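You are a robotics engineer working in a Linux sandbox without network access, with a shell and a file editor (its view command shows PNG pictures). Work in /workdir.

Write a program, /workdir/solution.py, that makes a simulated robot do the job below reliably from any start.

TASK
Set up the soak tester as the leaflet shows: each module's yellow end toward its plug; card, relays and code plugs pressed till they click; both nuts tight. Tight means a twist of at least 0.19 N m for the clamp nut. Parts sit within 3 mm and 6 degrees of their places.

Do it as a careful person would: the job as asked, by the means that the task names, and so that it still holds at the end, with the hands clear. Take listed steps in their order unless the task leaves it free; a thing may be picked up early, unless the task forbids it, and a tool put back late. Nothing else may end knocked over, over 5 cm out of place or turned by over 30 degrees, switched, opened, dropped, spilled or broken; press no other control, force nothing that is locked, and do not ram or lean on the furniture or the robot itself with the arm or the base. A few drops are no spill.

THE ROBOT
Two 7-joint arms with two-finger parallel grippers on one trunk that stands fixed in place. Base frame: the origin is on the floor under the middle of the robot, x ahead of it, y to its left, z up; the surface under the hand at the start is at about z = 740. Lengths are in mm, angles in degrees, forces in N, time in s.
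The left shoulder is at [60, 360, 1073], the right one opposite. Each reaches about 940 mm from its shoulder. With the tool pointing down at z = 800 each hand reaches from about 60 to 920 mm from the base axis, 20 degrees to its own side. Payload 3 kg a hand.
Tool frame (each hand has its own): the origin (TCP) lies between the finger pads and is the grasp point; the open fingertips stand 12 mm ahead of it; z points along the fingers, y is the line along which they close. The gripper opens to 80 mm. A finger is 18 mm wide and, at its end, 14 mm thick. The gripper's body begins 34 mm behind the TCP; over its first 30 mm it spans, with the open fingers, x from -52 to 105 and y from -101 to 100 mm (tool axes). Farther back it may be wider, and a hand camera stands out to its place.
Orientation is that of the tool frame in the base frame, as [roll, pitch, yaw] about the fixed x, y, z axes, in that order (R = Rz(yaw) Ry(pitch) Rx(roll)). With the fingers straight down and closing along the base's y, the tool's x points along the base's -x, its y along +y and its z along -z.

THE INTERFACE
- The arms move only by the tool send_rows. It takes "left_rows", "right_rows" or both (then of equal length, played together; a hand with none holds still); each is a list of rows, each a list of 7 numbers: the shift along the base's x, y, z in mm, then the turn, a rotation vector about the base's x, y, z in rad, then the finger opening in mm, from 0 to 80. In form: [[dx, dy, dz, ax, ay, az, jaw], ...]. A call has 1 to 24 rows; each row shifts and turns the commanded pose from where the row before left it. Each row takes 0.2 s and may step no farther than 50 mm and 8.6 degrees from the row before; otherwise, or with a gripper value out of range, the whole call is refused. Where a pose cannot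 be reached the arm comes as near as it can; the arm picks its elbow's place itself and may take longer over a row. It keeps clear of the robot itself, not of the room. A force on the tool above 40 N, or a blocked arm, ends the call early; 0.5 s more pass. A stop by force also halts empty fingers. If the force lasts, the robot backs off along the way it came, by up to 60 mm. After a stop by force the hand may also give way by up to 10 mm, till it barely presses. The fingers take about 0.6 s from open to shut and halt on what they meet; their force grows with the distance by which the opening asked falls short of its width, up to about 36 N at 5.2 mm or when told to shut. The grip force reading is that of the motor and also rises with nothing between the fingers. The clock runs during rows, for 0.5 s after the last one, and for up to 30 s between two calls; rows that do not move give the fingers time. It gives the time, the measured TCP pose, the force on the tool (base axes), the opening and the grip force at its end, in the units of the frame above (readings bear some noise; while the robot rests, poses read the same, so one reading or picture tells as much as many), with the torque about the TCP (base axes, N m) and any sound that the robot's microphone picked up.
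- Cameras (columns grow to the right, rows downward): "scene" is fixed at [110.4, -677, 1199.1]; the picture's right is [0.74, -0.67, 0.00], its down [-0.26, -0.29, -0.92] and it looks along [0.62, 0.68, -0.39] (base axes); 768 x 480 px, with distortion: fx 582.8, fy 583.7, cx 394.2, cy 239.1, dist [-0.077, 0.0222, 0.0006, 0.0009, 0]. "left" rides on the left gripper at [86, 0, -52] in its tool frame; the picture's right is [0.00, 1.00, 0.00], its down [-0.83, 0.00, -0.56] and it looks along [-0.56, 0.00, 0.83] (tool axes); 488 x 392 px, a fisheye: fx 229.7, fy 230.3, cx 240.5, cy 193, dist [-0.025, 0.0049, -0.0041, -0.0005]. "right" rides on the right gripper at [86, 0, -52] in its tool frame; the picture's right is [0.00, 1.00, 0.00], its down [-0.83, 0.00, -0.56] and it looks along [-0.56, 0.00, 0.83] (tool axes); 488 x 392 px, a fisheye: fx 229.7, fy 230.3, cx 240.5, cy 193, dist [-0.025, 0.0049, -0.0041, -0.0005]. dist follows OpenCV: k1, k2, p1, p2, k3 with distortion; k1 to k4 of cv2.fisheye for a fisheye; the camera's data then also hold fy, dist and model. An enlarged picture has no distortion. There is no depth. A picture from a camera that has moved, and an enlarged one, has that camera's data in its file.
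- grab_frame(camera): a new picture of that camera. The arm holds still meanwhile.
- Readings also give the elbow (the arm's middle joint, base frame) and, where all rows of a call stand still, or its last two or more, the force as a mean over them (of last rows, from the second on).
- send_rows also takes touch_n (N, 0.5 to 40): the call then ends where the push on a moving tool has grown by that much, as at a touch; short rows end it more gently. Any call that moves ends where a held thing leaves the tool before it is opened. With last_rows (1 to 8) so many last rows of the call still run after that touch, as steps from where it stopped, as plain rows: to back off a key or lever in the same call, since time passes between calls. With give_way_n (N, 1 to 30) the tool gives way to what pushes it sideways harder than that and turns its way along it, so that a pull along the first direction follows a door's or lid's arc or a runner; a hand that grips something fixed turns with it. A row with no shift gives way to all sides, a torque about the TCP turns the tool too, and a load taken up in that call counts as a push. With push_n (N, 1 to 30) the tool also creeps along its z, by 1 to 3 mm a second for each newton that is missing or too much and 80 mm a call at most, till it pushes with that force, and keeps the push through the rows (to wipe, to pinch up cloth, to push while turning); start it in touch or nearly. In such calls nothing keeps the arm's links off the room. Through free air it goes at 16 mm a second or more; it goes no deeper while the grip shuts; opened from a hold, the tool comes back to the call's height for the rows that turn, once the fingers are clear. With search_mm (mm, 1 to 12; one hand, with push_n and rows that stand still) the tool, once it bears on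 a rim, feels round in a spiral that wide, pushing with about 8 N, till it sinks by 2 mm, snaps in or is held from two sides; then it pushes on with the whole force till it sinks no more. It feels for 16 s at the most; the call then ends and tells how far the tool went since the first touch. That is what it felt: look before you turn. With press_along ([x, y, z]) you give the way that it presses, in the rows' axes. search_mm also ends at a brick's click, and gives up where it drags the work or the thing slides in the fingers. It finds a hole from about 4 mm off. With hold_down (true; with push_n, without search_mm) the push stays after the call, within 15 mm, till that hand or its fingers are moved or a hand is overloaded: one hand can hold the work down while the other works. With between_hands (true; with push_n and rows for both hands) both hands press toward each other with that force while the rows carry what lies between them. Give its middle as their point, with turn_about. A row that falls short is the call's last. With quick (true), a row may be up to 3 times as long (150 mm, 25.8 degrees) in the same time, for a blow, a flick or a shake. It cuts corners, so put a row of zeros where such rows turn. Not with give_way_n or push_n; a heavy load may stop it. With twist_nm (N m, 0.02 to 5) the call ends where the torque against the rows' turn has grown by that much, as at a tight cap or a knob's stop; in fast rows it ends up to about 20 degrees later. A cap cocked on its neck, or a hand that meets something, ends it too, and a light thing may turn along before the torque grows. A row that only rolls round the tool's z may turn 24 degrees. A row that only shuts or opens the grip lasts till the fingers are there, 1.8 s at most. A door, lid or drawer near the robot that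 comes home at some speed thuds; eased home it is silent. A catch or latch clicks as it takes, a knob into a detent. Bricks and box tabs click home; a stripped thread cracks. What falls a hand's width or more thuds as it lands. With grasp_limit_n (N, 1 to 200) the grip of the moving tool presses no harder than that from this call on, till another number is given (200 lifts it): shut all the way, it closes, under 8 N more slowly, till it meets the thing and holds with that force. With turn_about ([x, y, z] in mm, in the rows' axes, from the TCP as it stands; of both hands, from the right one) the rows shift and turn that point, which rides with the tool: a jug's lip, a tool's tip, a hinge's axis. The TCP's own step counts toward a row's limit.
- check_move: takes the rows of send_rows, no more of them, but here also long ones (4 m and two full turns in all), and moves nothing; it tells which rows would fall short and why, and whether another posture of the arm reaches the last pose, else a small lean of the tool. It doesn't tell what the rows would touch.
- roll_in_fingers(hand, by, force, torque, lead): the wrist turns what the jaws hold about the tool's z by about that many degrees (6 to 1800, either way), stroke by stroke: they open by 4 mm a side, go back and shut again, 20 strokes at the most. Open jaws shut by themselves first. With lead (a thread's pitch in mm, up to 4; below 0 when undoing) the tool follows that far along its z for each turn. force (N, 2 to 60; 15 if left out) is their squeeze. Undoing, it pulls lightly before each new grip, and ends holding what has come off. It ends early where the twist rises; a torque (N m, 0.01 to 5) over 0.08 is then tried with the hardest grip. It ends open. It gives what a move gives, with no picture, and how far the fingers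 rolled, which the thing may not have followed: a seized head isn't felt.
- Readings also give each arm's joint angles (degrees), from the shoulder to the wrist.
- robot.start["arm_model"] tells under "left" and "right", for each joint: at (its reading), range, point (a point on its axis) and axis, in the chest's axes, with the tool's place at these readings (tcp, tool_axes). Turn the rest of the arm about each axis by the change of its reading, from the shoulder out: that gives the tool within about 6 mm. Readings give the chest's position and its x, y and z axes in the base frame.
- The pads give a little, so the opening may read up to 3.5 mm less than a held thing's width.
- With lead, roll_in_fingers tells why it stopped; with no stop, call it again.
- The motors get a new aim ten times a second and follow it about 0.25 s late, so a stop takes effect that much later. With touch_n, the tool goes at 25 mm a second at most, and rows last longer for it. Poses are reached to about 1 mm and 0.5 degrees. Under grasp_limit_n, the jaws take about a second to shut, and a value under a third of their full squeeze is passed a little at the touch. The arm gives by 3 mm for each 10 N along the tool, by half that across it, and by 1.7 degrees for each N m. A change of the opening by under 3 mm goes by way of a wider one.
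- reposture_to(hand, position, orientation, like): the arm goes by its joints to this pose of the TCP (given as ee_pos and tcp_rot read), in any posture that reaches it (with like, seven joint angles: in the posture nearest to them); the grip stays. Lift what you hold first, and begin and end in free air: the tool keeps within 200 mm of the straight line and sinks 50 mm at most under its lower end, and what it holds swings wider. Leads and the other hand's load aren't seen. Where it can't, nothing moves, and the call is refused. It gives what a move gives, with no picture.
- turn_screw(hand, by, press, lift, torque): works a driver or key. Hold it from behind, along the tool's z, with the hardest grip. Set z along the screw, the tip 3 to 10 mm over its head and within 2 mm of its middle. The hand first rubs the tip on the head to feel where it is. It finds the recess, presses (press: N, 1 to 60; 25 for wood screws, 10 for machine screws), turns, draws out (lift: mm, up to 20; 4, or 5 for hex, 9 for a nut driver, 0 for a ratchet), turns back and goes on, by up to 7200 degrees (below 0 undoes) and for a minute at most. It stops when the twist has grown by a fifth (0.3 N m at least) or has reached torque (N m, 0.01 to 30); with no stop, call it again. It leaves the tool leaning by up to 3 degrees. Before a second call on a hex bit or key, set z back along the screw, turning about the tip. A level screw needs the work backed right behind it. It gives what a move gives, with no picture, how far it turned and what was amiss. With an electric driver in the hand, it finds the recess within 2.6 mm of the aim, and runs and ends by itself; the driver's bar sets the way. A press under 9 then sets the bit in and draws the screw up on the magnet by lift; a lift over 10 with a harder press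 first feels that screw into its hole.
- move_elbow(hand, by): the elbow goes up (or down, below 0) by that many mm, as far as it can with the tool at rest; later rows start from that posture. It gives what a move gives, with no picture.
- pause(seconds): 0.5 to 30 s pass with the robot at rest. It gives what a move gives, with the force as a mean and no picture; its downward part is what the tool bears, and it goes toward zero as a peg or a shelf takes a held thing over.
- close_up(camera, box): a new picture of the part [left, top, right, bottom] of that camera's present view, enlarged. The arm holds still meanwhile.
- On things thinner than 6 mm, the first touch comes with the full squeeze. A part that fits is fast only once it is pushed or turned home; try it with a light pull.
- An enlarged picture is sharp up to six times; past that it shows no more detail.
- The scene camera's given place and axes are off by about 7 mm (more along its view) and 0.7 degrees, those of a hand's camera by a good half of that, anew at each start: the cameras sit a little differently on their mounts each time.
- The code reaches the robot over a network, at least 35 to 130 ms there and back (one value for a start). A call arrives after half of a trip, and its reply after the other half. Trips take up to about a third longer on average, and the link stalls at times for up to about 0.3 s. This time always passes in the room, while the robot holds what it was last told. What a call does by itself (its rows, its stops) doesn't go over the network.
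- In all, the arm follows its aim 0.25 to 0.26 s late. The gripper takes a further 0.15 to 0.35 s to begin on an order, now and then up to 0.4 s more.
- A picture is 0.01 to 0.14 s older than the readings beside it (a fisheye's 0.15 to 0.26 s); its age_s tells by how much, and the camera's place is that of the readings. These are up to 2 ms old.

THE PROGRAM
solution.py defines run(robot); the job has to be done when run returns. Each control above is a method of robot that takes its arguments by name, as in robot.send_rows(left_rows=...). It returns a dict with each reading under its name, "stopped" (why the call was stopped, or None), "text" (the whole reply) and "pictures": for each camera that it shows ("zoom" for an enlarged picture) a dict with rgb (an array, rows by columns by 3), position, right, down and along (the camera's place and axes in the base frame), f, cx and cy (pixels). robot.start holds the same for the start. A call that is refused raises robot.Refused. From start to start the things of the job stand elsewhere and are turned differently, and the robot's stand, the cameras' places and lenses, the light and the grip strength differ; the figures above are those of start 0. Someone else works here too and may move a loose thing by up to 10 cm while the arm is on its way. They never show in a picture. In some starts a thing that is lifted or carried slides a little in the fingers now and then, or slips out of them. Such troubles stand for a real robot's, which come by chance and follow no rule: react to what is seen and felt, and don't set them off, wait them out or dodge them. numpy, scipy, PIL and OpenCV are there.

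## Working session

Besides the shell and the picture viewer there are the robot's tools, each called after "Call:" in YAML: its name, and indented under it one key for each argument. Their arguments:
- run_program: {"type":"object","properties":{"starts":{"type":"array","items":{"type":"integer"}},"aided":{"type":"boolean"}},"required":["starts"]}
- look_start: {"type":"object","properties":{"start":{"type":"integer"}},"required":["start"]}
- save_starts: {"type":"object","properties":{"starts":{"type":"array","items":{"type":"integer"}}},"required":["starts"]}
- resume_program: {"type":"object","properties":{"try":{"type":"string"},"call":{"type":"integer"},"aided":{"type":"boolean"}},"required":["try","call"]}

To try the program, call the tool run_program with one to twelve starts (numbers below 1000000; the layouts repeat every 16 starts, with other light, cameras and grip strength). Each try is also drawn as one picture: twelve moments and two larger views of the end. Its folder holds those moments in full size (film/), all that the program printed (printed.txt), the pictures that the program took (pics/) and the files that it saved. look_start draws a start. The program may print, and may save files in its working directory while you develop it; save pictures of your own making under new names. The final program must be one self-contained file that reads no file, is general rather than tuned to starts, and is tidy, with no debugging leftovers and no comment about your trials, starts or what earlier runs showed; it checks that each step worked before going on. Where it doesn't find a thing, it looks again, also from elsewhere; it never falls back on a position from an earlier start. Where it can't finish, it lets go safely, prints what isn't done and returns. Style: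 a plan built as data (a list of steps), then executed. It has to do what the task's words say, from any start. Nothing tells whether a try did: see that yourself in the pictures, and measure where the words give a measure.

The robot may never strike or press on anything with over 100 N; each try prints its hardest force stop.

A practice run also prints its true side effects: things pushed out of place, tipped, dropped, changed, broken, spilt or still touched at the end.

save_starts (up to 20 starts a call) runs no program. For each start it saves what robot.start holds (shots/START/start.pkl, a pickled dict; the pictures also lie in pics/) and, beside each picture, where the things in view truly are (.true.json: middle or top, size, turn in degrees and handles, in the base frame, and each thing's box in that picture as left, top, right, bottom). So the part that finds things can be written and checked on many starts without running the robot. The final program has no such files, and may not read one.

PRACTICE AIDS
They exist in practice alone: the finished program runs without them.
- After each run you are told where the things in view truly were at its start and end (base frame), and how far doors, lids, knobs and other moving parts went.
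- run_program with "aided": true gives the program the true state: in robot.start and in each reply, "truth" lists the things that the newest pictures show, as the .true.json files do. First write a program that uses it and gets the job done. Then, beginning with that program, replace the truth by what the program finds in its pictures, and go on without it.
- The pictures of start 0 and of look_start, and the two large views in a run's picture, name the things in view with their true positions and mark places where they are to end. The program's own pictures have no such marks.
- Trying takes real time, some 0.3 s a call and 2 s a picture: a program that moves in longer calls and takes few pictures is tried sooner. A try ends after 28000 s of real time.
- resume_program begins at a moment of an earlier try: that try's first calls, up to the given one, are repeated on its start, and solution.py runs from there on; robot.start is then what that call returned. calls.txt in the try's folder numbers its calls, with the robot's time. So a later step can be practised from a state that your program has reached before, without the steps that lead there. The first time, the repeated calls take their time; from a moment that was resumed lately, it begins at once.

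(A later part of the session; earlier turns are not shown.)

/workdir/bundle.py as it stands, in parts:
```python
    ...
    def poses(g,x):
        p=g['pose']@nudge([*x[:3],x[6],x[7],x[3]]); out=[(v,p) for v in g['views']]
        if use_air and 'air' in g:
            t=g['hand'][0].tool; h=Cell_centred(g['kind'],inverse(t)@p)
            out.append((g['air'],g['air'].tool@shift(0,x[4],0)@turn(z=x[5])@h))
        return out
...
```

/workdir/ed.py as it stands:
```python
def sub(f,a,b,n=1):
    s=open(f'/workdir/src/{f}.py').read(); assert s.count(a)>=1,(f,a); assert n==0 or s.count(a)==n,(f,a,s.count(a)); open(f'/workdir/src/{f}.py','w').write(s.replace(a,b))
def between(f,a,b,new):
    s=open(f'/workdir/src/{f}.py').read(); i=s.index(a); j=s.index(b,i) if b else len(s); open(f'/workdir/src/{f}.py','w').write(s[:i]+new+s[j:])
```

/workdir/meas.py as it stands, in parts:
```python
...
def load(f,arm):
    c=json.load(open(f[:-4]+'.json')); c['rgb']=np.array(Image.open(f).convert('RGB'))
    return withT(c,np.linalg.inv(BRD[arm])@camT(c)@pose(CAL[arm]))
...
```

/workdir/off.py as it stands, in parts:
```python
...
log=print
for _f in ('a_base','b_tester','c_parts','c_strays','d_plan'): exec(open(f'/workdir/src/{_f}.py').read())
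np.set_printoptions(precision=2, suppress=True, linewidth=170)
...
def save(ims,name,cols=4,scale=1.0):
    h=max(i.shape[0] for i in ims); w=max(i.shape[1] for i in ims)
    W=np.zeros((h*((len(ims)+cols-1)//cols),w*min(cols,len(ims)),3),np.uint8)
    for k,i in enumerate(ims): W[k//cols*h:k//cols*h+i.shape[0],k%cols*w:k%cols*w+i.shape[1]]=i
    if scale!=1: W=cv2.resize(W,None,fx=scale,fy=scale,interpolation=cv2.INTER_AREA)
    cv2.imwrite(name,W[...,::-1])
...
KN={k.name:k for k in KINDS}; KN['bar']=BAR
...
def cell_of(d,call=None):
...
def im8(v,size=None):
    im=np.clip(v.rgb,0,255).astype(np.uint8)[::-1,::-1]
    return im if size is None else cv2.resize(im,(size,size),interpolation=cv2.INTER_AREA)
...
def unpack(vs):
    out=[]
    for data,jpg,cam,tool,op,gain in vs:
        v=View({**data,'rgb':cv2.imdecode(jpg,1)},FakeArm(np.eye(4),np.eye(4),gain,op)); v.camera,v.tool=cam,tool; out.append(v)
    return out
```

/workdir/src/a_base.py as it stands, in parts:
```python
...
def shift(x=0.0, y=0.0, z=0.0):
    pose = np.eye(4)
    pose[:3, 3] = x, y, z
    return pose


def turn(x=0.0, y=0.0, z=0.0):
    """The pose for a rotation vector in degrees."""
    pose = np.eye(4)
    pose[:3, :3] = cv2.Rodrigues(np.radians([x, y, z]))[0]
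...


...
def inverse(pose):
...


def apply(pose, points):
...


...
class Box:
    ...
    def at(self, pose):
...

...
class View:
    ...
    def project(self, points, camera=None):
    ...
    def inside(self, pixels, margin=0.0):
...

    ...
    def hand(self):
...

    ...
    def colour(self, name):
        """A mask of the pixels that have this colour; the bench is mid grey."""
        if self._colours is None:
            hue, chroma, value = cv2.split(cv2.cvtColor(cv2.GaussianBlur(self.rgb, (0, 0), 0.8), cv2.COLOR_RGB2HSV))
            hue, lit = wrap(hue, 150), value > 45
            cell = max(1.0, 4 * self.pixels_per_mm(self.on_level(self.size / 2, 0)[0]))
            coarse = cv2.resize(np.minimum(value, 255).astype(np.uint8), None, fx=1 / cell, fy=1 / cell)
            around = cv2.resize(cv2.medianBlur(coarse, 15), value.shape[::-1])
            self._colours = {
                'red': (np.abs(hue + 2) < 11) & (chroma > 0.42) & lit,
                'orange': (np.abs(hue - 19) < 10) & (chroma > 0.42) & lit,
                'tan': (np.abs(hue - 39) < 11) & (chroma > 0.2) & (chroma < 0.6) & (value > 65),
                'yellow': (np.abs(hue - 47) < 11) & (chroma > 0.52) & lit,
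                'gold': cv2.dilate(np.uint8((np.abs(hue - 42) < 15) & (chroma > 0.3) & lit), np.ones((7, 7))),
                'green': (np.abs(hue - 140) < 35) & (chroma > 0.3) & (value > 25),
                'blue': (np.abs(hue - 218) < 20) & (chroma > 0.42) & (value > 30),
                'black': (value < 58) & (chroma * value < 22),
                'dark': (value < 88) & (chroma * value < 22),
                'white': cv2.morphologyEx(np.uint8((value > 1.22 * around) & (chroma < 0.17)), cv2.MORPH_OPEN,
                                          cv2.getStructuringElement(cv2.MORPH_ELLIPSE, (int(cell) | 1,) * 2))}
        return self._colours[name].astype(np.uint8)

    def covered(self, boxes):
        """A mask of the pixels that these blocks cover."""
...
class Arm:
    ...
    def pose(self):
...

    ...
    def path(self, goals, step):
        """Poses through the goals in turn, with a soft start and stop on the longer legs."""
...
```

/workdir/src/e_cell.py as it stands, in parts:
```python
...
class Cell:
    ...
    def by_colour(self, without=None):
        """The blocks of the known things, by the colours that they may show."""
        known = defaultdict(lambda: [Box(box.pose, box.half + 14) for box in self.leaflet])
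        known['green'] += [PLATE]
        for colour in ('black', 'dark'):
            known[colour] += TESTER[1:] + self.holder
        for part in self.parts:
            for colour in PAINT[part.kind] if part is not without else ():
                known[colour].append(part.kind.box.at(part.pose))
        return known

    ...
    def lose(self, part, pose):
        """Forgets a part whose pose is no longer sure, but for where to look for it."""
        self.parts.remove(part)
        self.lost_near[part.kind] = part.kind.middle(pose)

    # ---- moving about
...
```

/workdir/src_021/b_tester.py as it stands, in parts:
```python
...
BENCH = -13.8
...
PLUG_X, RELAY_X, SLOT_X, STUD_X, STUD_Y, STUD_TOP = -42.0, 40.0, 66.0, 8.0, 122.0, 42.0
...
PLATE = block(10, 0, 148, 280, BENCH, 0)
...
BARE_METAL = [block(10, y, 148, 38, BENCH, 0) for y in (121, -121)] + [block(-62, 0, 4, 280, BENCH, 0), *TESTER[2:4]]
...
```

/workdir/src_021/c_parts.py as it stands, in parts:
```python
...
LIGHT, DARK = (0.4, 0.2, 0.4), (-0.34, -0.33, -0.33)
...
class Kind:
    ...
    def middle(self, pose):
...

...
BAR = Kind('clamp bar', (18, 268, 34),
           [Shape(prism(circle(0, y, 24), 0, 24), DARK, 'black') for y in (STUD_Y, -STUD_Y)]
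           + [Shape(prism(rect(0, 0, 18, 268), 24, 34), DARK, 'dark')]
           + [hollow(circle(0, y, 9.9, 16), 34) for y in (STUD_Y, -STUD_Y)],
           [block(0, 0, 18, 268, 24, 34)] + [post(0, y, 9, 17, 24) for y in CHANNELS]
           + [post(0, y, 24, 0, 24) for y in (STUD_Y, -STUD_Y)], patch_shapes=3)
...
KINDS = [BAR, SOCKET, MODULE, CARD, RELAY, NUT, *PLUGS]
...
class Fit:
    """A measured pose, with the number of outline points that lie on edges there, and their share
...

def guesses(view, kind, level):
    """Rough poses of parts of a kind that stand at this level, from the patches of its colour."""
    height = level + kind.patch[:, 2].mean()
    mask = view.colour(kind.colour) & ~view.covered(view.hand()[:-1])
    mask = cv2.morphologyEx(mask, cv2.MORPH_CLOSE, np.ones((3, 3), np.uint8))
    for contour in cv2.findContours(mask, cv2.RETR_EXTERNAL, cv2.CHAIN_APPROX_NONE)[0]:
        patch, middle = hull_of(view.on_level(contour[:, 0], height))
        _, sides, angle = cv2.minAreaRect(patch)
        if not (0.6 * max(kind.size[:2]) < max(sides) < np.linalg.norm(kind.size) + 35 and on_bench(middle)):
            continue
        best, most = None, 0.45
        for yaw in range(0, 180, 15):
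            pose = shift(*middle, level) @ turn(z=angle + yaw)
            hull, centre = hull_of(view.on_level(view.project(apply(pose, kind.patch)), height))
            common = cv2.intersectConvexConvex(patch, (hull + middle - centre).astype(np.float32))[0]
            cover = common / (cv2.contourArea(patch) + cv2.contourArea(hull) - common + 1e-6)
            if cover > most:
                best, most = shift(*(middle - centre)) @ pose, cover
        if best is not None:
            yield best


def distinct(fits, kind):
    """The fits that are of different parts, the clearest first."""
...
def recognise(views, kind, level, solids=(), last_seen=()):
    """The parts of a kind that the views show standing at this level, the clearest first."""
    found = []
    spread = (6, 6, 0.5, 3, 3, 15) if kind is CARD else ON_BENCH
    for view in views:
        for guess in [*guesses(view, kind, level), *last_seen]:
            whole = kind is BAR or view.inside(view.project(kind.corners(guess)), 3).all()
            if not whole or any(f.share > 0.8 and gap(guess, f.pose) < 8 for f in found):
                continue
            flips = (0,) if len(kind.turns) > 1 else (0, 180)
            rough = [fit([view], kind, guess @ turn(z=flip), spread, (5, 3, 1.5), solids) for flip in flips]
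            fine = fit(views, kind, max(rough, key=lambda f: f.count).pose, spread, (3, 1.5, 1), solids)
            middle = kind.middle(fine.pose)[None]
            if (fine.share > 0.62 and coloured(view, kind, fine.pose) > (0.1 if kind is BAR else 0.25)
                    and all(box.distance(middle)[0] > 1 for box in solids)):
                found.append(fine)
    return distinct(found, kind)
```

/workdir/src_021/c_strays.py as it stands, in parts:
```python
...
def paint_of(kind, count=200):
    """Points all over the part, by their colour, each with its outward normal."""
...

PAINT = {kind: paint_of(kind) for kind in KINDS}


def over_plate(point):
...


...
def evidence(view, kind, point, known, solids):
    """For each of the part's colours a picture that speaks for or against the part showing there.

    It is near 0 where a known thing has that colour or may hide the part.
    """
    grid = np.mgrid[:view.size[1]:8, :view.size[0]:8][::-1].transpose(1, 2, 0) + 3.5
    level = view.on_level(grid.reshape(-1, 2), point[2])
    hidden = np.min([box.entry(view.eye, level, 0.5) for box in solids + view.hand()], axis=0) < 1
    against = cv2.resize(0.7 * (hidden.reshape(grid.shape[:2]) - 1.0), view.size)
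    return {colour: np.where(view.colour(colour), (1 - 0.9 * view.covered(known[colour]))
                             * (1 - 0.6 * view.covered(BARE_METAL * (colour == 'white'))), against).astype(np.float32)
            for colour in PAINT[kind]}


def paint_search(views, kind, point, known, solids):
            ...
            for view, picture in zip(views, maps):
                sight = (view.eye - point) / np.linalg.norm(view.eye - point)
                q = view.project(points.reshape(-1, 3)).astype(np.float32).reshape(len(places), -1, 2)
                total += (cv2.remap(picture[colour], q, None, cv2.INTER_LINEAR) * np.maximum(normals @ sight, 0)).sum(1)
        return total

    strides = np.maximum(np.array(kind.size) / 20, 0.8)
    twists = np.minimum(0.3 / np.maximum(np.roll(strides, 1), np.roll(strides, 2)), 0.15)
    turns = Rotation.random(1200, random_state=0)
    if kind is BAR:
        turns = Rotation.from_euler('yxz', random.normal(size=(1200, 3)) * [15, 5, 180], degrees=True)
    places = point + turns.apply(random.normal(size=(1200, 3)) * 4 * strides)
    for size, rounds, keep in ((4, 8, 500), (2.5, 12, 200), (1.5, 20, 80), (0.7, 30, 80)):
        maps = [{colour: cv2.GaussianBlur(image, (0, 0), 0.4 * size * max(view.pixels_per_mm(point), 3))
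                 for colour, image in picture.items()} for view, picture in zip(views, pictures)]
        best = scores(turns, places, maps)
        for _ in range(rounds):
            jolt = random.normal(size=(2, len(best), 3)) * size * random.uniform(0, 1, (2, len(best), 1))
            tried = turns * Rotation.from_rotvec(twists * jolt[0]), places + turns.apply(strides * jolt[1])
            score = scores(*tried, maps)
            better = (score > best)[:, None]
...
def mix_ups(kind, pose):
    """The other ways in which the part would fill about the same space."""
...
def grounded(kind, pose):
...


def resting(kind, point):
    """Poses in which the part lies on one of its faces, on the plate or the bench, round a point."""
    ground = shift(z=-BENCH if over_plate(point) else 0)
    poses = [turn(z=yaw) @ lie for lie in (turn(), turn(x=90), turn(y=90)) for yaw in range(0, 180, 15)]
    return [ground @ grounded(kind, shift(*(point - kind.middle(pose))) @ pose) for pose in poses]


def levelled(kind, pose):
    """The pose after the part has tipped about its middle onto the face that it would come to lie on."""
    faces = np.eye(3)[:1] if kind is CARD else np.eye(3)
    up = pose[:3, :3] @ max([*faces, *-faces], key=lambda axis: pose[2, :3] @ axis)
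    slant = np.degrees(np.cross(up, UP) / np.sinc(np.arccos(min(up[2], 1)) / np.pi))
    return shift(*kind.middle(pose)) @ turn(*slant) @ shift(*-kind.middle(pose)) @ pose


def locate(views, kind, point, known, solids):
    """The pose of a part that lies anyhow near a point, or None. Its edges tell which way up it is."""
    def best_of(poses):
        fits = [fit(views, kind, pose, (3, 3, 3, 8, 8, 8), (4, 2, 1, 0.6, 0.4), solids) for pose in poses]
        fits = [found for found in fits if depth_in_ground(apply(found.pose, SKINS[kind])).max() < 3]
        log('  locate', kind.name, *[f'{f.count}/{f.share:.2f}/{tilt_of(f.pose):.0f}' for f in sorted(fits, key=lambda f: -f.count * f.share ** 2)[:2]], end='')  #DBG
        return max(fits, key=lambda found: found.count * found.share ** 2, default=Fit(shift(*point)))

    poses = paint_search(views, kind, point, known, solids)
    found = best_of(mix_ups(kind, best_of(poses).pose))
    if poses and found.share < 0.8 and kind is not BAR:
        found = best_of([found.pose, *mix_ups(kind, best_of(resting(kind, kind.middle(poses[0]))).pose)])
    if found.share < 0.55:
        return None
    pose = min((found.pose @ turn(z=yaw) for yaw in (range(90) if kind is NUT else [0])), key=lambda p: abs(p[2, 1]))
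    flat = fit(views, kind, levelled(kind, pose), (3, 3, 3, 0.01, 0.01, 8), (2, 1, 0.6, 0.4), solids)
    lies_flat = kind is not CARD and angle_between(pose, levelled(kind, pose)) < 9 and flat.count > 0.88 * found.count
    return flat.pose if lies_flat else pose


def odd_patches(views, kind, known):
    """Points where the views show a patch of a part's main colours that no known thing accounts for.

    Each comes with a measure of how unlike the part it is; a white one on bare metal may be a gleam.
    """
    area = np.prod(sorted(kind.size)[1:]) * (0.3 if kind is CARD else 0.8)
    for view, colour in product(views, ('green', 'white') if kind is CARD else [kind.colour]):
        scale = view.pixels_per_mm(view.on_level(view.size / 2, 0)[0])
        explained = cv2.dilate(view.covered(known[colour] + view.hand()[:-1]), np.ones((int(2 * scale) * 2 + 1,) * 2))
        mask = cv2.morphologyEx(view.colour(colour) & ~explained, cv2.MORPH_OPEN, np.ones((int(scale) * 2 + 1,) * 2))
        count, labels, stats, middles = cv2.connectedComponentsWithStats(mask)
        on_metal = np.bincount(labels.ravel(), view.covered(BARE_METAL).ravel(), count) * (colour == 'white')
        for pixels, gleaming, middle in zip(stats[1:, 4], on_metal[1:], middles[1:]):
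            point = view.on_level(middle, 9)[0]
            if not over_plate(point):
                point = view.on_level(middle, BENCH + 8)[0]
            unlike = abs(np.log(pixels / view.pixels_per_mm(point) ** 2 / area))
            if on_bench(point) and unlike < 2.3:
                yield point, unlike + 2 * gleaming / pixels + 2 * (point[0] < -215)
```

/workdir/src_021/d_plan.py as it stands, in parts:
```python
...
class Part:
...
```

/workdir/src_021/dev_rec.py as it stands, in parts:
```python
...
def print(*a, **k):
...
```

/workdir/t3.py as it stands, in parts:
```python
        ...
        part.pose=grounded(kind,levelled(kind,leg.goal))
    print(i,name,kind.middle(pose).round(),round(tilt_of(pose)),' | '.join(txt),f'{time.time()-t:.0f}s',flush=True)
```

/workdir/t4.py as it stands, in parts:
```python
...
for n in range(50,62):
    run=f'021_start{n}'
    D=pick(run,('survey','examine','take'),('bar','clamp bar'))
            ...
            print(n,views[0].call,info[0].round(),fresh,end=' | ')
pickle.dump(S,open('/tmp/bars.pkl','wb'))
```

View /tmp/a.png

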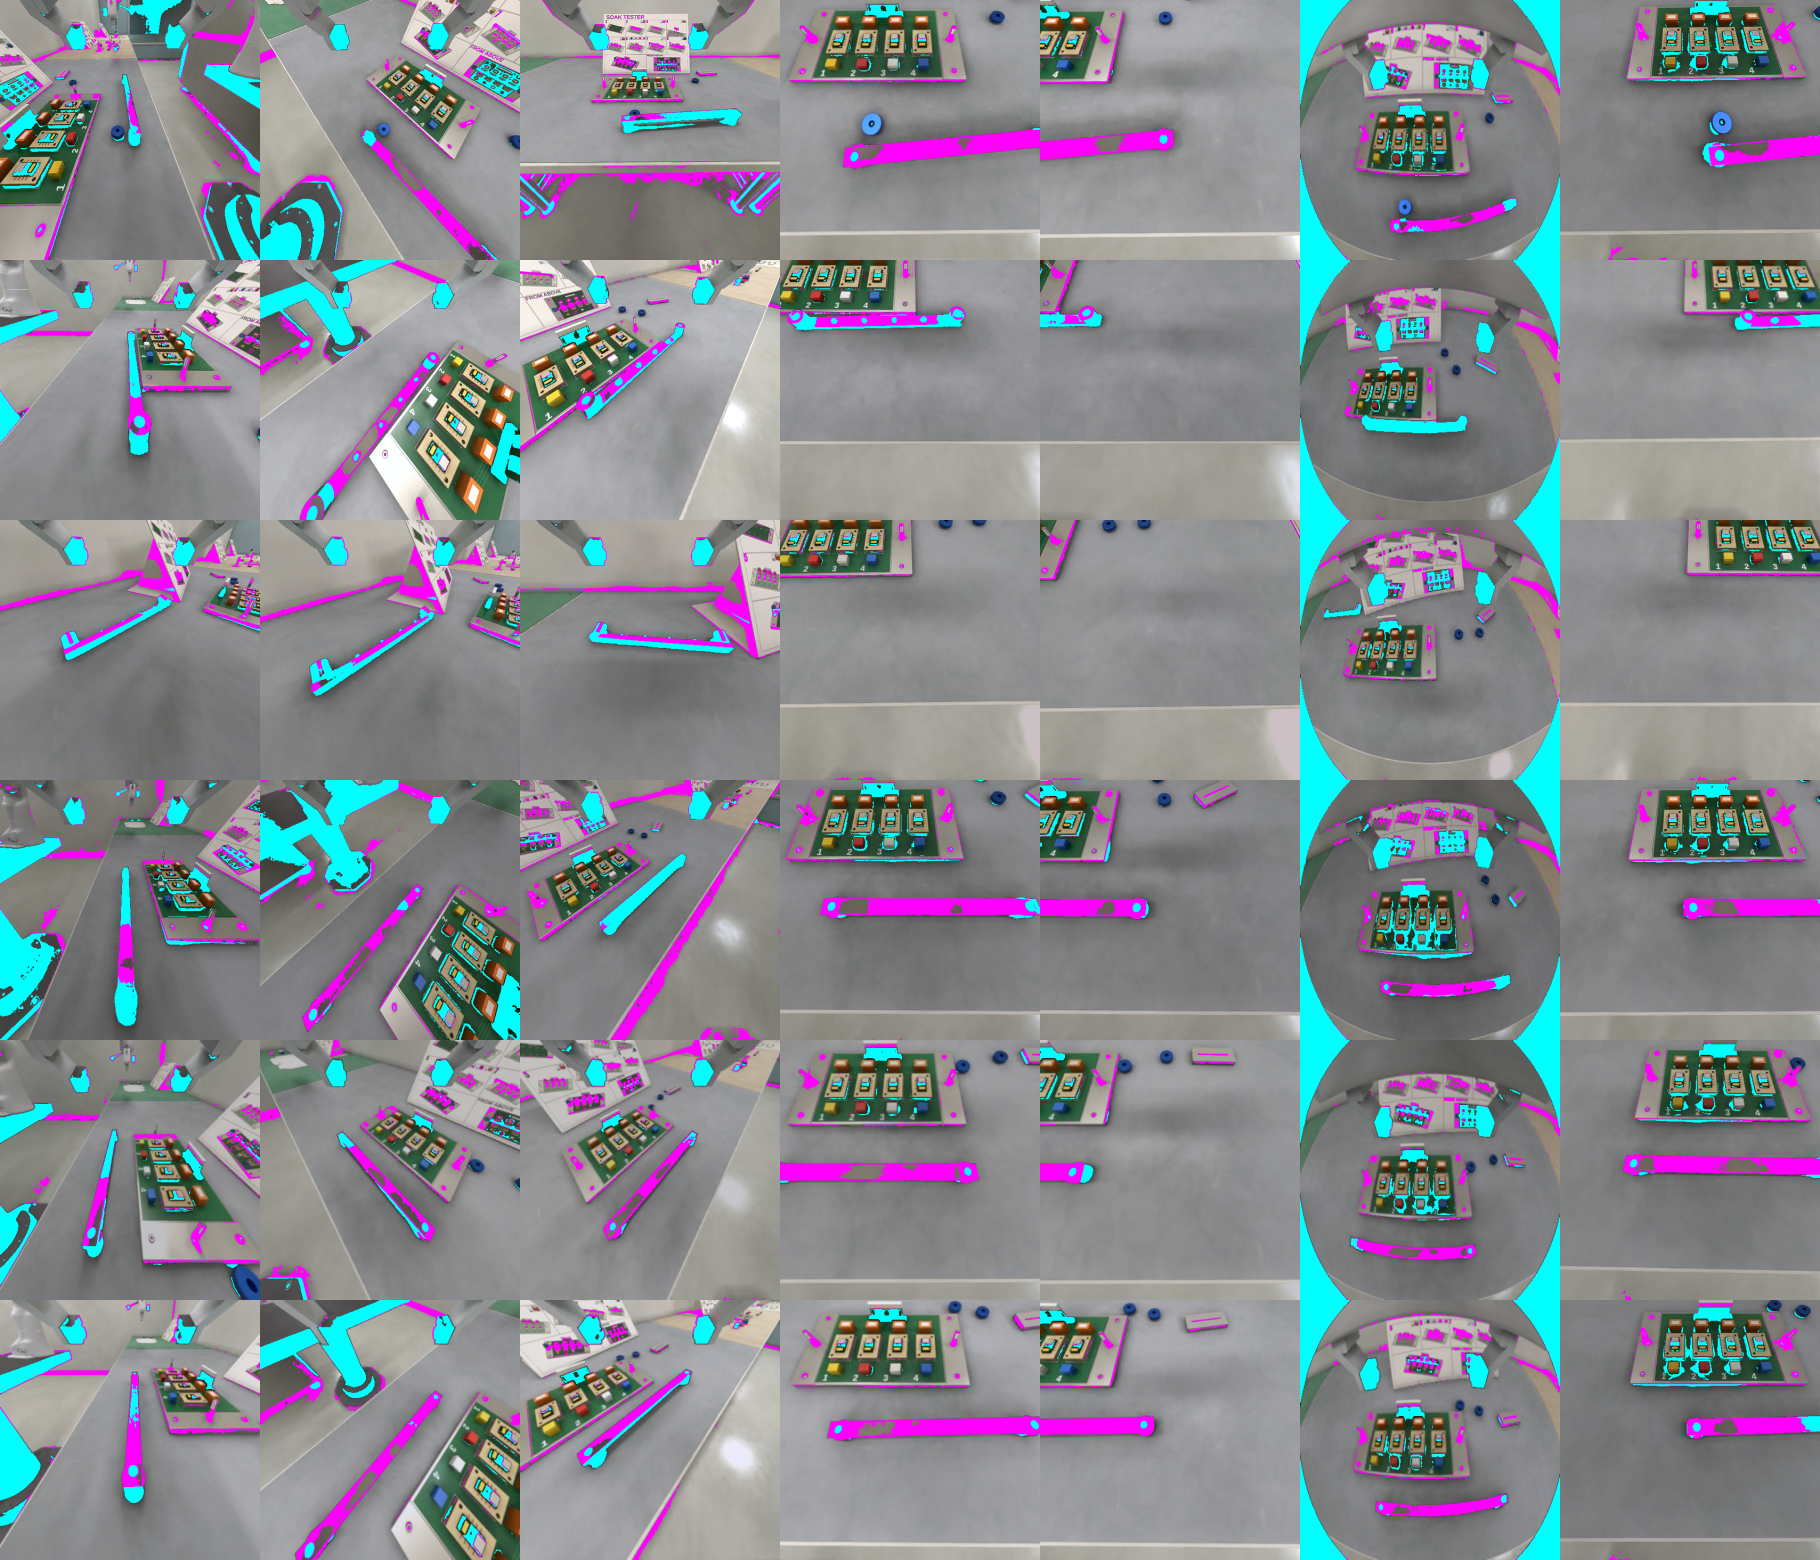

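```bash
cd /workdir && cat > /tmp/e1.py <<'EOF'
import sys; sys.path.insert(0,'/workdir')
from ed import *
sub('a_base','''                'dark': (value < 88) & (chroma * value < 22),
''','''                'steel': (chroma * value < 26) & ((value < np.maximum(0.68 * around, 58))
                                                 | (hue < 100) & (chroma > 0.06) & (value < 0.97 * around)),
''')
sub('c_parts',"0, 24), DARK, 'black') for y in (STUD_Y","0, 24), DARK, 'steel') for y in (STUD_Y")
sub('c_parts',"24, 34), DARK, 'dark')]","24, 34), DARK, 'steel')]")
sub('c_parts',"~view.covered(view.hand()[:-1])\n","~view.covered(view.hand()[:-1] + BARE_METAL * (kind is BAR))\n")
sub('c_parts',"> (0.1 if kind is BAR else 0.25)","> 0.25")
sub('c_strays',"BARE_METAL * (colour == 'white'))), against)","BARE_METAL * (colour in GLEAMS))), against)")
sub('c_strays',"count) * (colour == 'white')","count) * (colour in GLEAMS)")
sub('c_strays',"PAINT = {kind: paint_of(kind) for kind in KINDS}\n","PAINT = {kind: paint_of(kind) for kind in KINDS}\nGLEAMS = ('white', 'steel')\n")
sub('c_strays',"a white one on bare metal may be a gleam","one on bare metal may be a mere gleam")
between('c_strays',"    turns = Rotation.random(1200","    for size, rounds, keep",'''    turns, places = Rotation.random(1200, random_state=0), point
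    if kind is BAR:
        rolls = np.outer(random.choice((0, 105, 180, 255), 1200), (1, 0, 0))
        turns = Rotation.from_euler('yxz', rolls + random.normal(size=(1200, 3)) * [10, 4, 180], degrees=True)
        places = point + random.normal(size=(1200, 3)) * [20, 20, 0]
    places = places + turns.apply(random.normal(size=(1200, 3)) * 4 * strides)
''')
sub('c_strays','''    found = best_of(mix_ups(kind, best_of(poses).pose))
''','''    found = best_of(poses)
    found = best_of(mix_ups(kind, found.pose)[1:], found)
''')
sub('c_strays','''        found = best_of([found.pose, *mix_ups(kind, best_of(resting(kind, kind.middle(poses[0]))).pose)])
''','''        found = best_of(mix_ups(kind, best_of(resting(kind, kind.middle(poses[0]))).pose), found)
''')
sub('c_strays',"    def best_of(poses):","    def best_of(poses, so_far=Fit(shift(*point))):")
sub('c_strays',"return max(fits, key=lambda found: found.count * found.share ** 2, default=Fit(shift(*point)))","return max([so_far, *fits], key=lambda found: found.count * found.share ** 2)")
sub('e_cell',"for colour in ('black', 'dark'):","for colour in ('black', 'steel'):")
sub('e_cell','''            for colour in PAINT[part.kind] if part is not without else ():
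                known[colour].append(part.kind.box.at(part.pose))
''','''            for colour in {*PAINT[part.kind], 'black', 'steel'} if part is not without else ():
                known[colour].append(part.kind.box.at(part.pose))
''') if False else None
sub('e_cell','''        self.lost_near[part.kind] = part.kind.middle(pose)
''','''        x, y, _ = middle = part.kind.middle(pose)
        self.lost_near[part.kind] = np.array([x, y, 9 if over_plate(middle) else BENCH + 8])
''')
EOF
python /tmp/e1.py; cat > t7.py <<'EOF'
from off import *
import off,sys,collections
B=pickle.load(open('/tmp/bars.pkl','rb'))
if len(sys.argv)<3: off.log=lambda *a,**k:None
cells={}
for i in [int(a) for a in sys.argv[2:]] or [k for k in range(len(B)) if k not in (29,30,31,34,35,36,37,38,39)][int(sys.argv[1])::2]:
    n,call,vs,(pt,kn),sv=B[i]
    cell=cells[n]=cells.get(n) or cell_of(f'021_start{n}')
    cell.parts=[Part(KN[a],p,True) for a,p in kn]
    V=unpack(vs); t=time.time()
    pt=np.r_[pt[:2],9 if over_plate(pt) else BENCH+8]
    p=locate(V,BAR,pt,cell.by_colour(),cell.solids())
    txt='' 
    if sv:
        S=unpack(sv); h=len(S)//2
        solids=[PLATE]+cell.holder+[b.at(q.pose) for q in cell.parts if q.pose[2,3]>-5 for b in q.kind.solids]
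        F=distinct([f for part in (S[:h],S[h:]) for f in recognise(part,BAR,BENCH,solids)],BAR)
        z=[v for v in S if v.data.get('model')!='fisheye']
        odd=sorted(odd_patches(z,BAR,cell.by_colour()),key=lambda p:p[1])
        txt=f' survey {[(f.pose[:2,3].round(),round(f.share,2)) for f in F]} odd {[(o[0][:2].round(),round(o[1],1)) for o in odd[:2]]}'.replace('array','').replace('np.float64','')
    print(i,n,pt[:2].round(),None if p is None else (BAR.middle(p).round(),p[2,:3].round(1),round(np.degrees(np.arctan2(-p[0,1],p[1,1])))%180),txt,f'{time.time()-t:.0f}s',flush=True)
EOF
(OMP_NUM_THREADS=1 python t7.py 0 > /tmp/o0 & OMP_NUM_THREADS=1 python t7.py 1 > /tmp/o1; wait); cat /tmp/o0 /tmp/o1 | sort -n | sed 's/array//g; s/\. / /g; s/  */ /g'
```

```text
0 50 [125 260.] None survey [] odd [(([132., 283.]), (0.0)), (([141., 217.]), (0.5))] 6s
1 50 [-130 -55.] (([-131., -79., 2.]), ([-0., 0., 1.]), 0) survey [(([-131., -79.]), 0.9)] odd [(([-130., -95.]), (0.2)), (([-130., -42.]), (0.6))] 10s
2 51 [-129 180.] (([-129., 180., 2.]), ([-0., 0., 1.]), 179) survey [(([-129., 180.]), 0.9)] odd [(([-125., 181.]), (0.1)), (([-125., 225.]), (0.4))] 7s
3 52 [173 312.] (([188., 300., -1.]), ([-1 , 0 , -0.3]), 174) survey [] odd [(([182., 323.]), (0.2)), (([172., 240.]), (0.9))] 6s
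4 52 [172 296.] (([188., 300., -1.]), ([-1 , 0 , -0.3]), 174) survey [] odd [(([177., 296.]), (0.4)), (([188., 369.]), (0.7))] 7s
5 52 [173 317.] (([188., 300., -1.]), ([-1 , 0 , -0.3]), 174) survey [] odd [(([182., 326.]), (0.3)), (([172., 225.]), (1.1))] 7s
6 52 [173 313.] (([188., 300., -1.]), ([-1 , 0 , -0.3]), 174) survey [] odd [(([182., 323.]), (0.2)), (([173., 240.]), (0.9))] 6s
7 52 [171 294.] (([188., 300., -1.]), ([-1 , 0 , -0.3]), 174) survey [] odd [(([176., 294.]), (0.4)), (([188., 369.]), (0.7))] 7s
8 53 [-27 13.] (([-29., -1., 16.]), ([-0., 0., 1.]), 179) survey [] odd [(([-24., 23.]), (1.0)), (([-16., 62.]), (1.8))] 9s
9 54 [-83 -79.] (([-78., -81., 2.]), ([-0., -0., -1.]), 1) survey [] odd [(([-77., -76.]), (0.2)), (([ -77., -120.]), (0.7))] 8s
10 54 [-126 -40.] None survey [] odd [(([-77., -76.]), (0.2)), (([ -77., -120.]), (0.7))] 6s
11 54 [-70 -68.] (([-78., -81., 2.]), ([-0., -0., -1.]), 2) survey [] odd [(([-77., -87.]), (0.2)), (([-77., -65.]), (0.6))] 10s
12 54 [-126 -40.] None survey [] odd [(([-77., -87.]), (0.2)), (([-77., -65.]), (0.6))] 6s
13 54 [-84 -77.] (([-78., -81., 3.]), ([-0., 0., -1.]), 2) survey [] odd [(([-77., -73.]), (0.3)), (([-77., -90.]), (0.4))] 9s
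14 54 [-126 -40.] None survey [] odd [(([-77., -73.]), (0.3)), (([-77., -90.]), (0.4))] 9s
15 54 [ -83 -139.] (([-78., -81., 3.]), ([-0., 0., -1.]), 2) survey [] odd [(([-78., -76.]), (0.2)), (([ -77., -118.]), (0.8))] 8s
16 54 [-126 -40.] None survey [] odd [(([-78., -76.]), (0.2)), (([ -77., -118.]), (0.8))] 7s
17 54 [-73 23.] (([-78., -81., 2.]), ([-0., 0., -1.]), 2) survey [] odd [(([-77., -88.]), (0.2)), (([-79., -46.]), (0.6))] 7s
18 54 [-126 -40.] None survey [] odd [(([-77., -88.]), (0.2)), (([-79., -46.]), (0.6))] 6s
19 55 [118 258.] (([135., 246., -1.]), ([-1 , 0 , -0.3]), 1) survey [] odd [(([125., 267.]), (0.3)), (([124., 217.]), (0.5))] 6s
20 55 [ 72 289.] (([ 51., 223., 11.]), ([ 0 , 0.1, -1 ]), 164) survey [] odd [(([ 72., 290.]), (0.7)), (([ 44., 192.]), (1.0))] 8s
21 55 [-130 40.] (([-133., 40., 2.]), ([-0., 0., -1.]), 4) 6s
22 55 [-130 -200.] (([-130., -200., -1.]), ([-1 , -0 , -0.3]), 0) 5s
23 55 [-130 -200.] (([-128., -200., -1.]), ([-1 , -0 , -0.3]), 0) 5s
24 55 [-119 -187.] (([-127., -199., -1.]), ([ 1 , 0 , -0.3]), 0) survey [] odd [(([-119., -187.]), (0.2)), (([-118., -244.]), (0.5))] 7s
25 55 [-130 -200.] (([-132., -200., -1.]), ([-1 , 0 , -0.3]), 0) survey [] odd [(([-119., -187.]), (0.2)), (([-118., -244.]), (0.5))] 7s
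26 55 [-190 -80.] (([-193., -81., -1.]), ([-1 , -0 , -0.3]), 0) 5s
27 55 [-190 -40.] (([-193., -41., -1.]), ([-1 , -0 , -0.3]), 0) 5s
28 55 [-190 0.] (([-194., -1., -1.]), ([-1 , -0 , -0.3]), 0) 5s
32 55 [-201 32.] (([-191., -1., -1.]), ([-1 , 0 , -0.3]), 1) survey [] odd [(([-201., 33.]), (0.1)), (([-200., -29.]), (0.1))] 8s
33 55 [-190 0.] (([-192., -2., -1.]), ([ 1 , 0 , -0.3]), 0) 5s
40 57 [-30 302.] (([-30., 303., 2.]), ([ 0., -0., 1.]), 168) survey [(([-30., 302.]), 0.91)] odd [(([-32., 269.]), (0.2)), (([-26., 292.]), (0.2))] 6s
41 57 [-82 -0.] None survey [(([-129., -1.]), 0.85)] odd [(([-128., 5.]), (0.3)), (([-129., -80.]), (0.9))] 7s
42 57 [-129 -1.] (([-128., -0., 2.]), ([-0., 0., 1.]), 0) survey [(([-129., -1.]), 0.82)] odd [(([-126., 22.]), (0.1)), (([-126., -25.]), (0.1))] 10s
43 59 [-143 -33.] (([-150., -110., 3.]), ([-0., 0., 1.]), 4) survey [(([-150., -110.]), 0.93)] odd [(([-152., -97.]), (0.3)), (([-157., -49.]), (0.9))] 9s
44 59 [-143 -33.] (([-150., -111., 2.]), ([-0., 0., 1.]), 4) survey [(([-150., -110.]), 0.91)] odd [(([-145., -111.]), (0.1)), (([-152., -28.]), (0.9))] 9s
45 59 [-143 -33.] (([-150., -110., 3.]), ([ 0., -0., 1.]), 4) survey [(([-150., -110.]), 0.82)] odd [(([-140., -197.]), (1.0)), (([-141., -197.]), (1.1))] 8s
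46 59 [-150 -116.] (([-150., -110., 2.]), ([-0., 0., 1.]), 4) survey [(([-150., -110.]), 0.9)] odd [(([-153., -96.]), (0.3)), (([-157., -48.]), (0.9))] 10s
47 60 [117 225.] (([108., 223., 14.]), ([-1 , -0 , -0.2]), 10) survey [(([117., 225.]), 0.95)] odd [(([120., 298.]), (0.6)), (([136., 259.]), (1.1))] 8s
48 60 [-122 -83.] (([-122., -83., 2.]), ([-0., 0., 1.]), 1) survey [(([-122., -83.]), 0.9)] odd [(([-120., -127.]), (0.4)), (([-119., -139.]), (0.7))] 10s
49 60 [-125 -3.] (([-125., -3., 2.]), ([0., 0., 1.]), 179) survey [(([-125., -3.]), 0.96)] odd [(([-120., 18.]), (0.1)), (([-121., -21.]), (0.2))] 11s
50 61 [ 79 317.] (([ 89., 317., 7.]), ([-0.7, 0 , 0.7]), 5) survey [(([ 79., 317.]), 0.83)] odd [(([ 91., 319.]), (0.2)), (([ 97., 245.]), (0.6))] 6s
51 61 [-126 160.] (([-125., 160., 2.]), ([-0., -0., 1.]), 0) survey [(([-126., 160.]), 0.85)] odd [(([-124., 183.]), (0.3)), (([-124., 127.]), (0.4))] 10s
```

```bash
cd /workdir && cat > t8.py <<'EOF'
from off import *
B=pickle.load(open('/tmp/bars.pkl','rb'))
ims=[]
for i in (0,47,50,20):
    n,call,vs,(pt,kn),sv=B[i]
    V=unpack(vs); S=unpack(sv)
    ims+=[im8(v,300) for v in V]
    for v in [v for v in S if v.inside(v.project(pt),20).all()][:2]:
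        im=im8(v).copy(); im[v.colour('steel')[::-1,::-1]>0]=(255,0,255); ims.append(cv2.resize(im,(300,300),interpolation=cv2.INTER_AREA))
    while len(ims)%6: ims.append(ims[-1]*0)
save(ims,'/tmp/a.png',cols=6)
EOF
python t8.py; python t7.py 0 0 47 50 | cut -c1-250
```

```text
  locate clamp bar 439/0.51/47 321/0.43/110  locate clamp bar 189/0.25/1350 50 [125. 260.] None  survey [] odd [(([132., 283.]), (0.0)), (([141., 217.]), (0.5))] 6s
  locate clamp bar 425/0.56/104 429/0.52/48  locate clamp bar 274/0.33/6947 60 [117. 225.] (array([108., 223.,  14.]), array([-1. , -0. , -0.2]), 10)  survey [(([117., 225.]), 0.95)] odd [(([120., 298.]), (0.6)), (([136., 259.]), (1.1))] 8s
  locate clamp bar 547/0.62/46 404/0.48/2  locate clamp bar 315/0.39/13350 61 [ 79. 317.] (array([ 89., 317.,   7.]), array([-0.7,  0. ,  0.7]), 5)  survey [(([ 79., 317.]), 0.83)] odd [(([ 91., 319.]), (0.2)), (([ 97., 245.]), (0.6))] 7s
```

View /tmp/a.png

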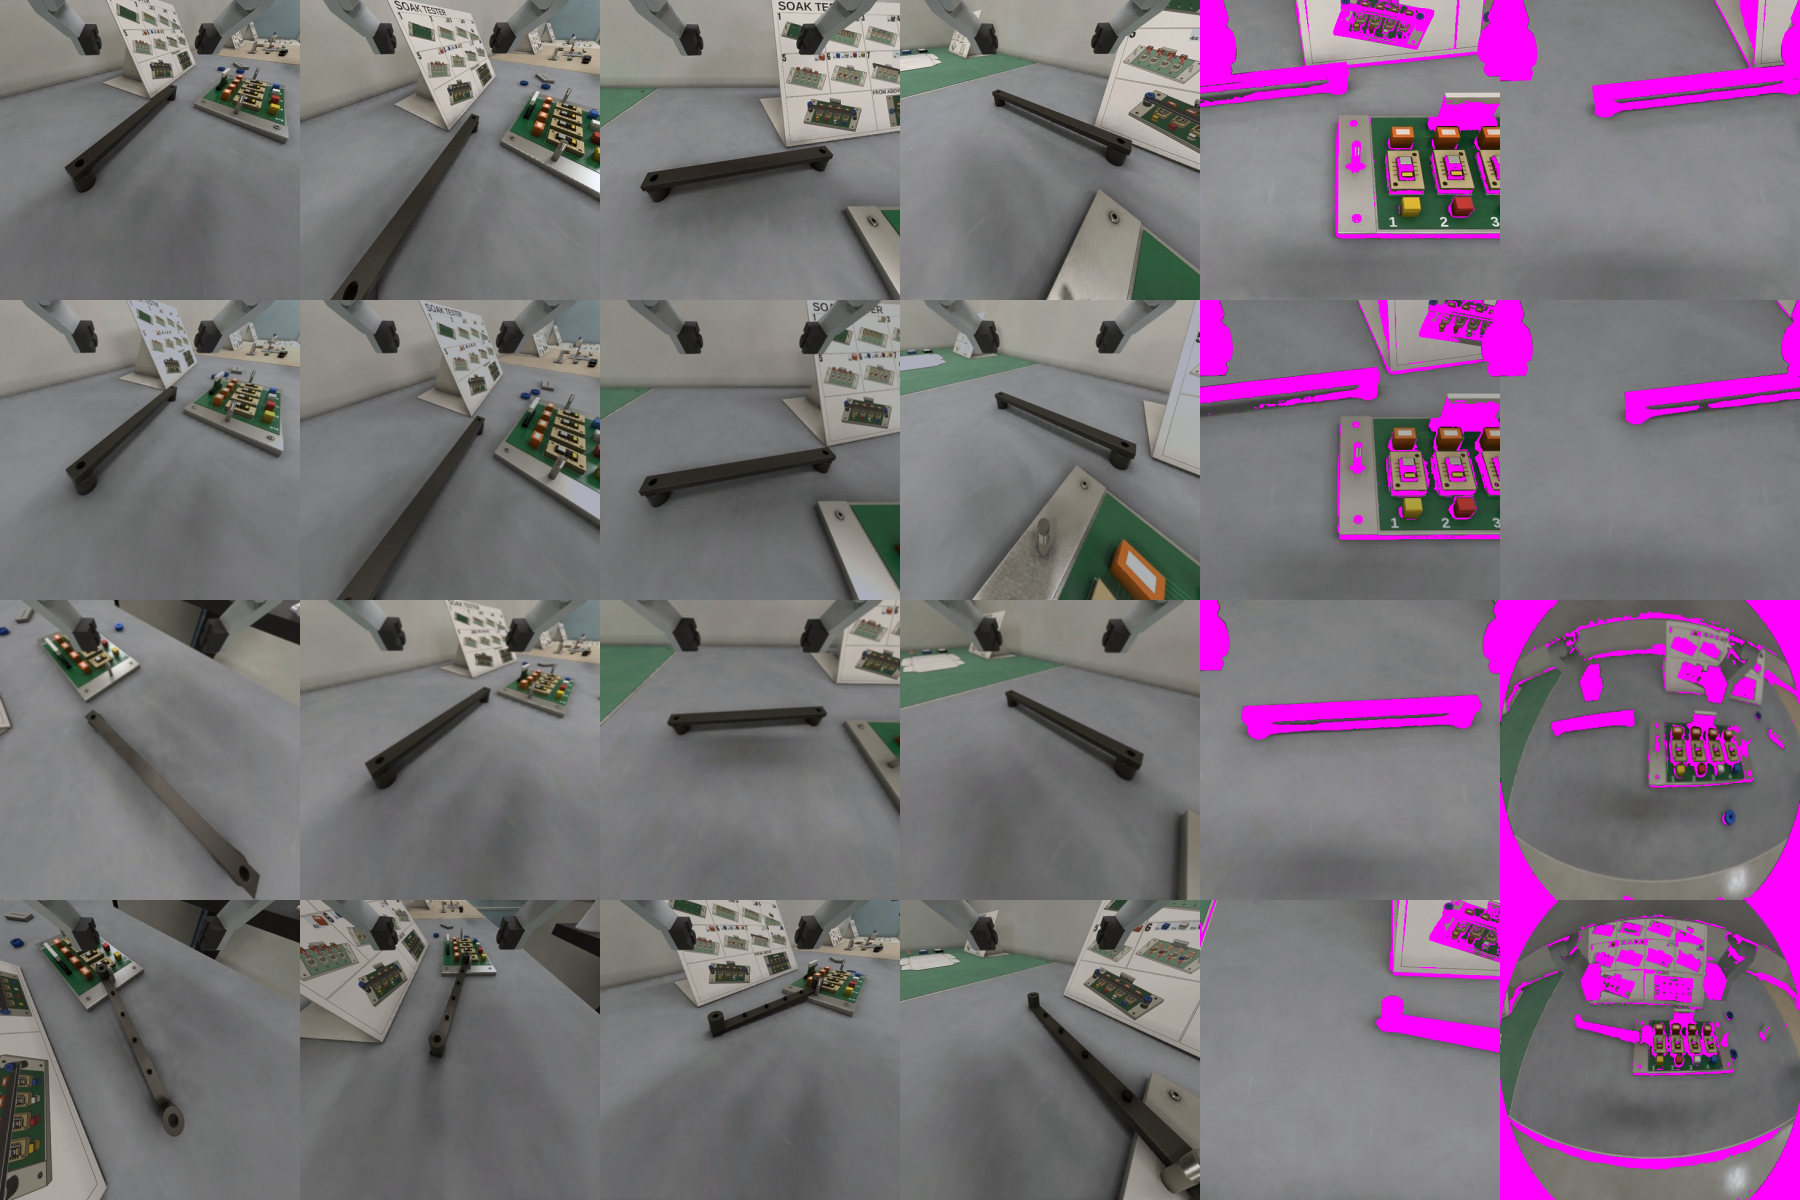

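```bash
cd /workdir && cat > /tmp/e1.py <<'EOF'
import sys; sys.path.insert(0,'/workdir')
from ed import *
between('a_base',"                'steel':","                'white':","""                'steel': (chroma * value < 26) & ((value < 55) | (hue < 100) & (chroma > 0.06) & (value < 0.97 * around)),
""")
between('c_parts',"def guesses(view","        patch, middle = hull_of",'''def guesses(view, kind, level):
    """Rough poses of parts of a kind that stand at this level, from the patches of its colour."""
    height, contours = level + kind.patch[:, 2].mean(), []
    for colour in [kind.colour] + ['black'] * (kind is BAR):
        mask = view.colour(colour) & ~view.covered(view.hand()[:-1] + BARE_METAL * (colour == 'steel'))
        mask = cv2.morphologyEx(mask, cv2.MORPH_CLOSE, np.ones((3, 3), np.uint8))
        contours += cv2.findContours(mask, cv2.RETR_EXTERNAL, cv2.CHAIN_APPROX_NONE)[0]
    for contour in contours:
''')
between('c_strays',"def resting(kind","def levelled",'''def resting(kind, pose):
    """Poses near the given one in which the part lies on one of its faces, on the plate or the bench."""
    point = kind.middle(pose)
    ground = shift(z=-BENCH if over_plate(point) and kind is not BAR else 0)
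    lies = [turn(z=yaw) @ lie for lie in (turn(), turn(x=90), turn(y=90)) for yaw in range(0, 180, 15)]
    lies = [shift(*-kind.middle(lie)) @ lie for lie in lies]
    if kind is BAR:
        along = turn(z=np.degrees(np.arctan2(-pose[0, 1], pose[1, 1])))
        lies = [along @ shift(x) @ turn(y=roll) @ inverse(kind.box.pose) for x in (-14, -7, 0, 7, 14) for roll in BAR_ROLLS]
    return [ground @ grounded(kind, shift(*point) @ lie) for lie in lies]


''')
sub('c_strays',"GLEAMS = ('white', 'steel')\n","GLEAMS = ('white', 'steel')\nBAR_ROLLS = (0, 105, 180, 255)\n")
sub('c_strays',"random.choice((0, 105, 180, 255), 1200)","random.choice(BAR_ROLLS, 1200)")
sub('c_strays','''    if poses and found.share < 0.8 and kind is not BAR:
        found = best_of(mix_ups(kind, best_of(resting(kind, kind.middle(poses[0]))).pose), found)
''','''    if poses and found.share < 0.8:
        found = best_of(mix_ups(kind, best_of(resting(kind, poses[0])).pose), found)
''')
EOF
python /tmp/e1.py; sed -i 's/    if sv:/    if sv and len(sys.argv)<3 and i not in (4,5,6,7,10,12,14,16,18,25):/; s/ odd {.*\]}'"'"'\.replace/'"'"'.replace/' t7.py; (OMP_NUM_THREADS=1 python t7.py 0 > /tmp/o0 & OMP_NUM_THREADS=1 python t7.py 1 > /tmp/o1; wait); cat /tmp/o0 /tmp/o1 | sort -n | sed 's/array//g; s/\. / /g; s/  */ /g; s/[]()[]//g; s/\.,/,/g'
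```

```text
0 50 125 260. 125, 261, 3, 0, 0, 1, 9 survey 125, 260, 0.98 8s
1 50 -130 -55. -131, -79, 2, -0, 0, 1, 0 survey -131, -79, 0.9 12s
2 51 -129 180. -129, 180, 2, -0, 0, 1, 179 survey -129, 180, 0.9 8s
3 52 173 312. 189, 300, -1,  1 , -0 , -0.3, 174 survey  8s
4 52 172 296. 188, 300, -1,  1 , -0 , -0.3, 174 11s
5 52 173 317. 188, 300, -1, -1 , 0 , -0.3, 174 11s
6 52 173 313. 188, 300, -1, -1 , 0 , -0.3, 174 10s
7 52 171 294. 188, 300, -1,  1 , -0 , -0.3, 174 6s
8 53 -27 13. -29, -1, 16,  0, -0, 1, 179 survey  18s
9 54 -83 -79. -78, -81, 2, -0, -0, -1, 1 survey  10s
10 54 -126 -40. None 13s
11 54 -70 -68. -78, -81, 2,  0, 0, -1, 2 survey  19s
12 54 -126 -40. -78, -80, 3, -0, -0, -1, 1 13s
13 54 -84 -77. -78, -81, 3,  0, -0, -1, 2 survey  11s
14 54 -126 -40. None 9s
15 54  -83 -139. -78, -81, 3,  0, -0, -1, 2 survey  10s
16 54 -126 -40. -78, -80, 3, -0, -0, -1, 1 12s
17 54 -73 23. -78, -81, 2, -0, 0, -1, 2 survey  9s
18 54 -126 -40. -78, -80, 3,  0, 0, -1, 2 11s
19 55 118 258. 135, 247, -1,  1 , -0 , -0.2, 0 survey  11s
20 55  72 289.  51, 223, 11,  0 , 0.1, -1 , 164 survey  14s
21 55 -130 40. -133, 40, 2, -0, 0, -1, 4 6s
22 55 -130 -200. -130, -200, -1, -1 , -0 , -0.3, 0 5s
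23 55 -130 -200. -128, -199, -2, -1 , -0 , -0.3, 0 5s
24 55 -119 -187. -127, -199, -1,  1 , 0 , -0.3, 0 survey  8s
25 55 -130 -200. -132, -200, -1, -1 , 0 , -0.3, 0 5s
26 55 -190 -80. -193, -81, -2, -1 , -0 , -0.3, 0 5s
27 55 -190 -40. -193, -41, -1, -1 , -0 , -0.3, 0 5s
28 55 -190 0. -194, -1, -1, -1 , -0 , -0.3, 0 5s
32 55 -201 32. -191, -0, -1,  1 , -0 , -0.3, 1 survey  10s
33 55 -190 0. -192, -2, -1,  1 , 0 , -0.3, 0 5s
40 57 -30 302. -30, 303, 2, -0, 0, 1, 168 survey -30, 302, 0.91 7s
41 57 -82 -0. None survey -129, -1, 0.85 14s
42 57 -129 -1. -128, -0, 2, -0, 0, 1, 0 survey -129, -1, 0.82 10s
43 59 -143 -33. -150, -110, 3, -0, 0, 1, 4 survey -150, -110, 0.93 9s
44 59 -143 -33. -152, -110, 2,  0.2, -0 , 1 , 4 survey -150, -110, 0.91 8s
45 59 -143 -33. -150, -110, 3, -0, 0, 1, 4 survey -150, -110, 0.82 8s
46 59 -150 -116. -150, -110, 2, -0, 0, 1, 4 survey -150, -110, 0.9 10s
47 60 117 225. 117, 225, 2, 0, 0, 1, 10 survey 117, 225, 0.95 13s
48 60 -122 -83. -122, -83, 2,  0, -0, 1, 1 survey -122, -83, 0.9 9s
49 60 -125 -3. -125, -3, 2, 0, 0, 1, 179 survey -125, -3, 0.96 10s
50 61  79 317.  80, 317, 2, -0, 0, 1, 5 survey  79, 317, 0.84 7s
51 61 -126 160. -125, 160, 2, -0, -0, 1, 0 survey -126, 160, 0.85 9s
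```

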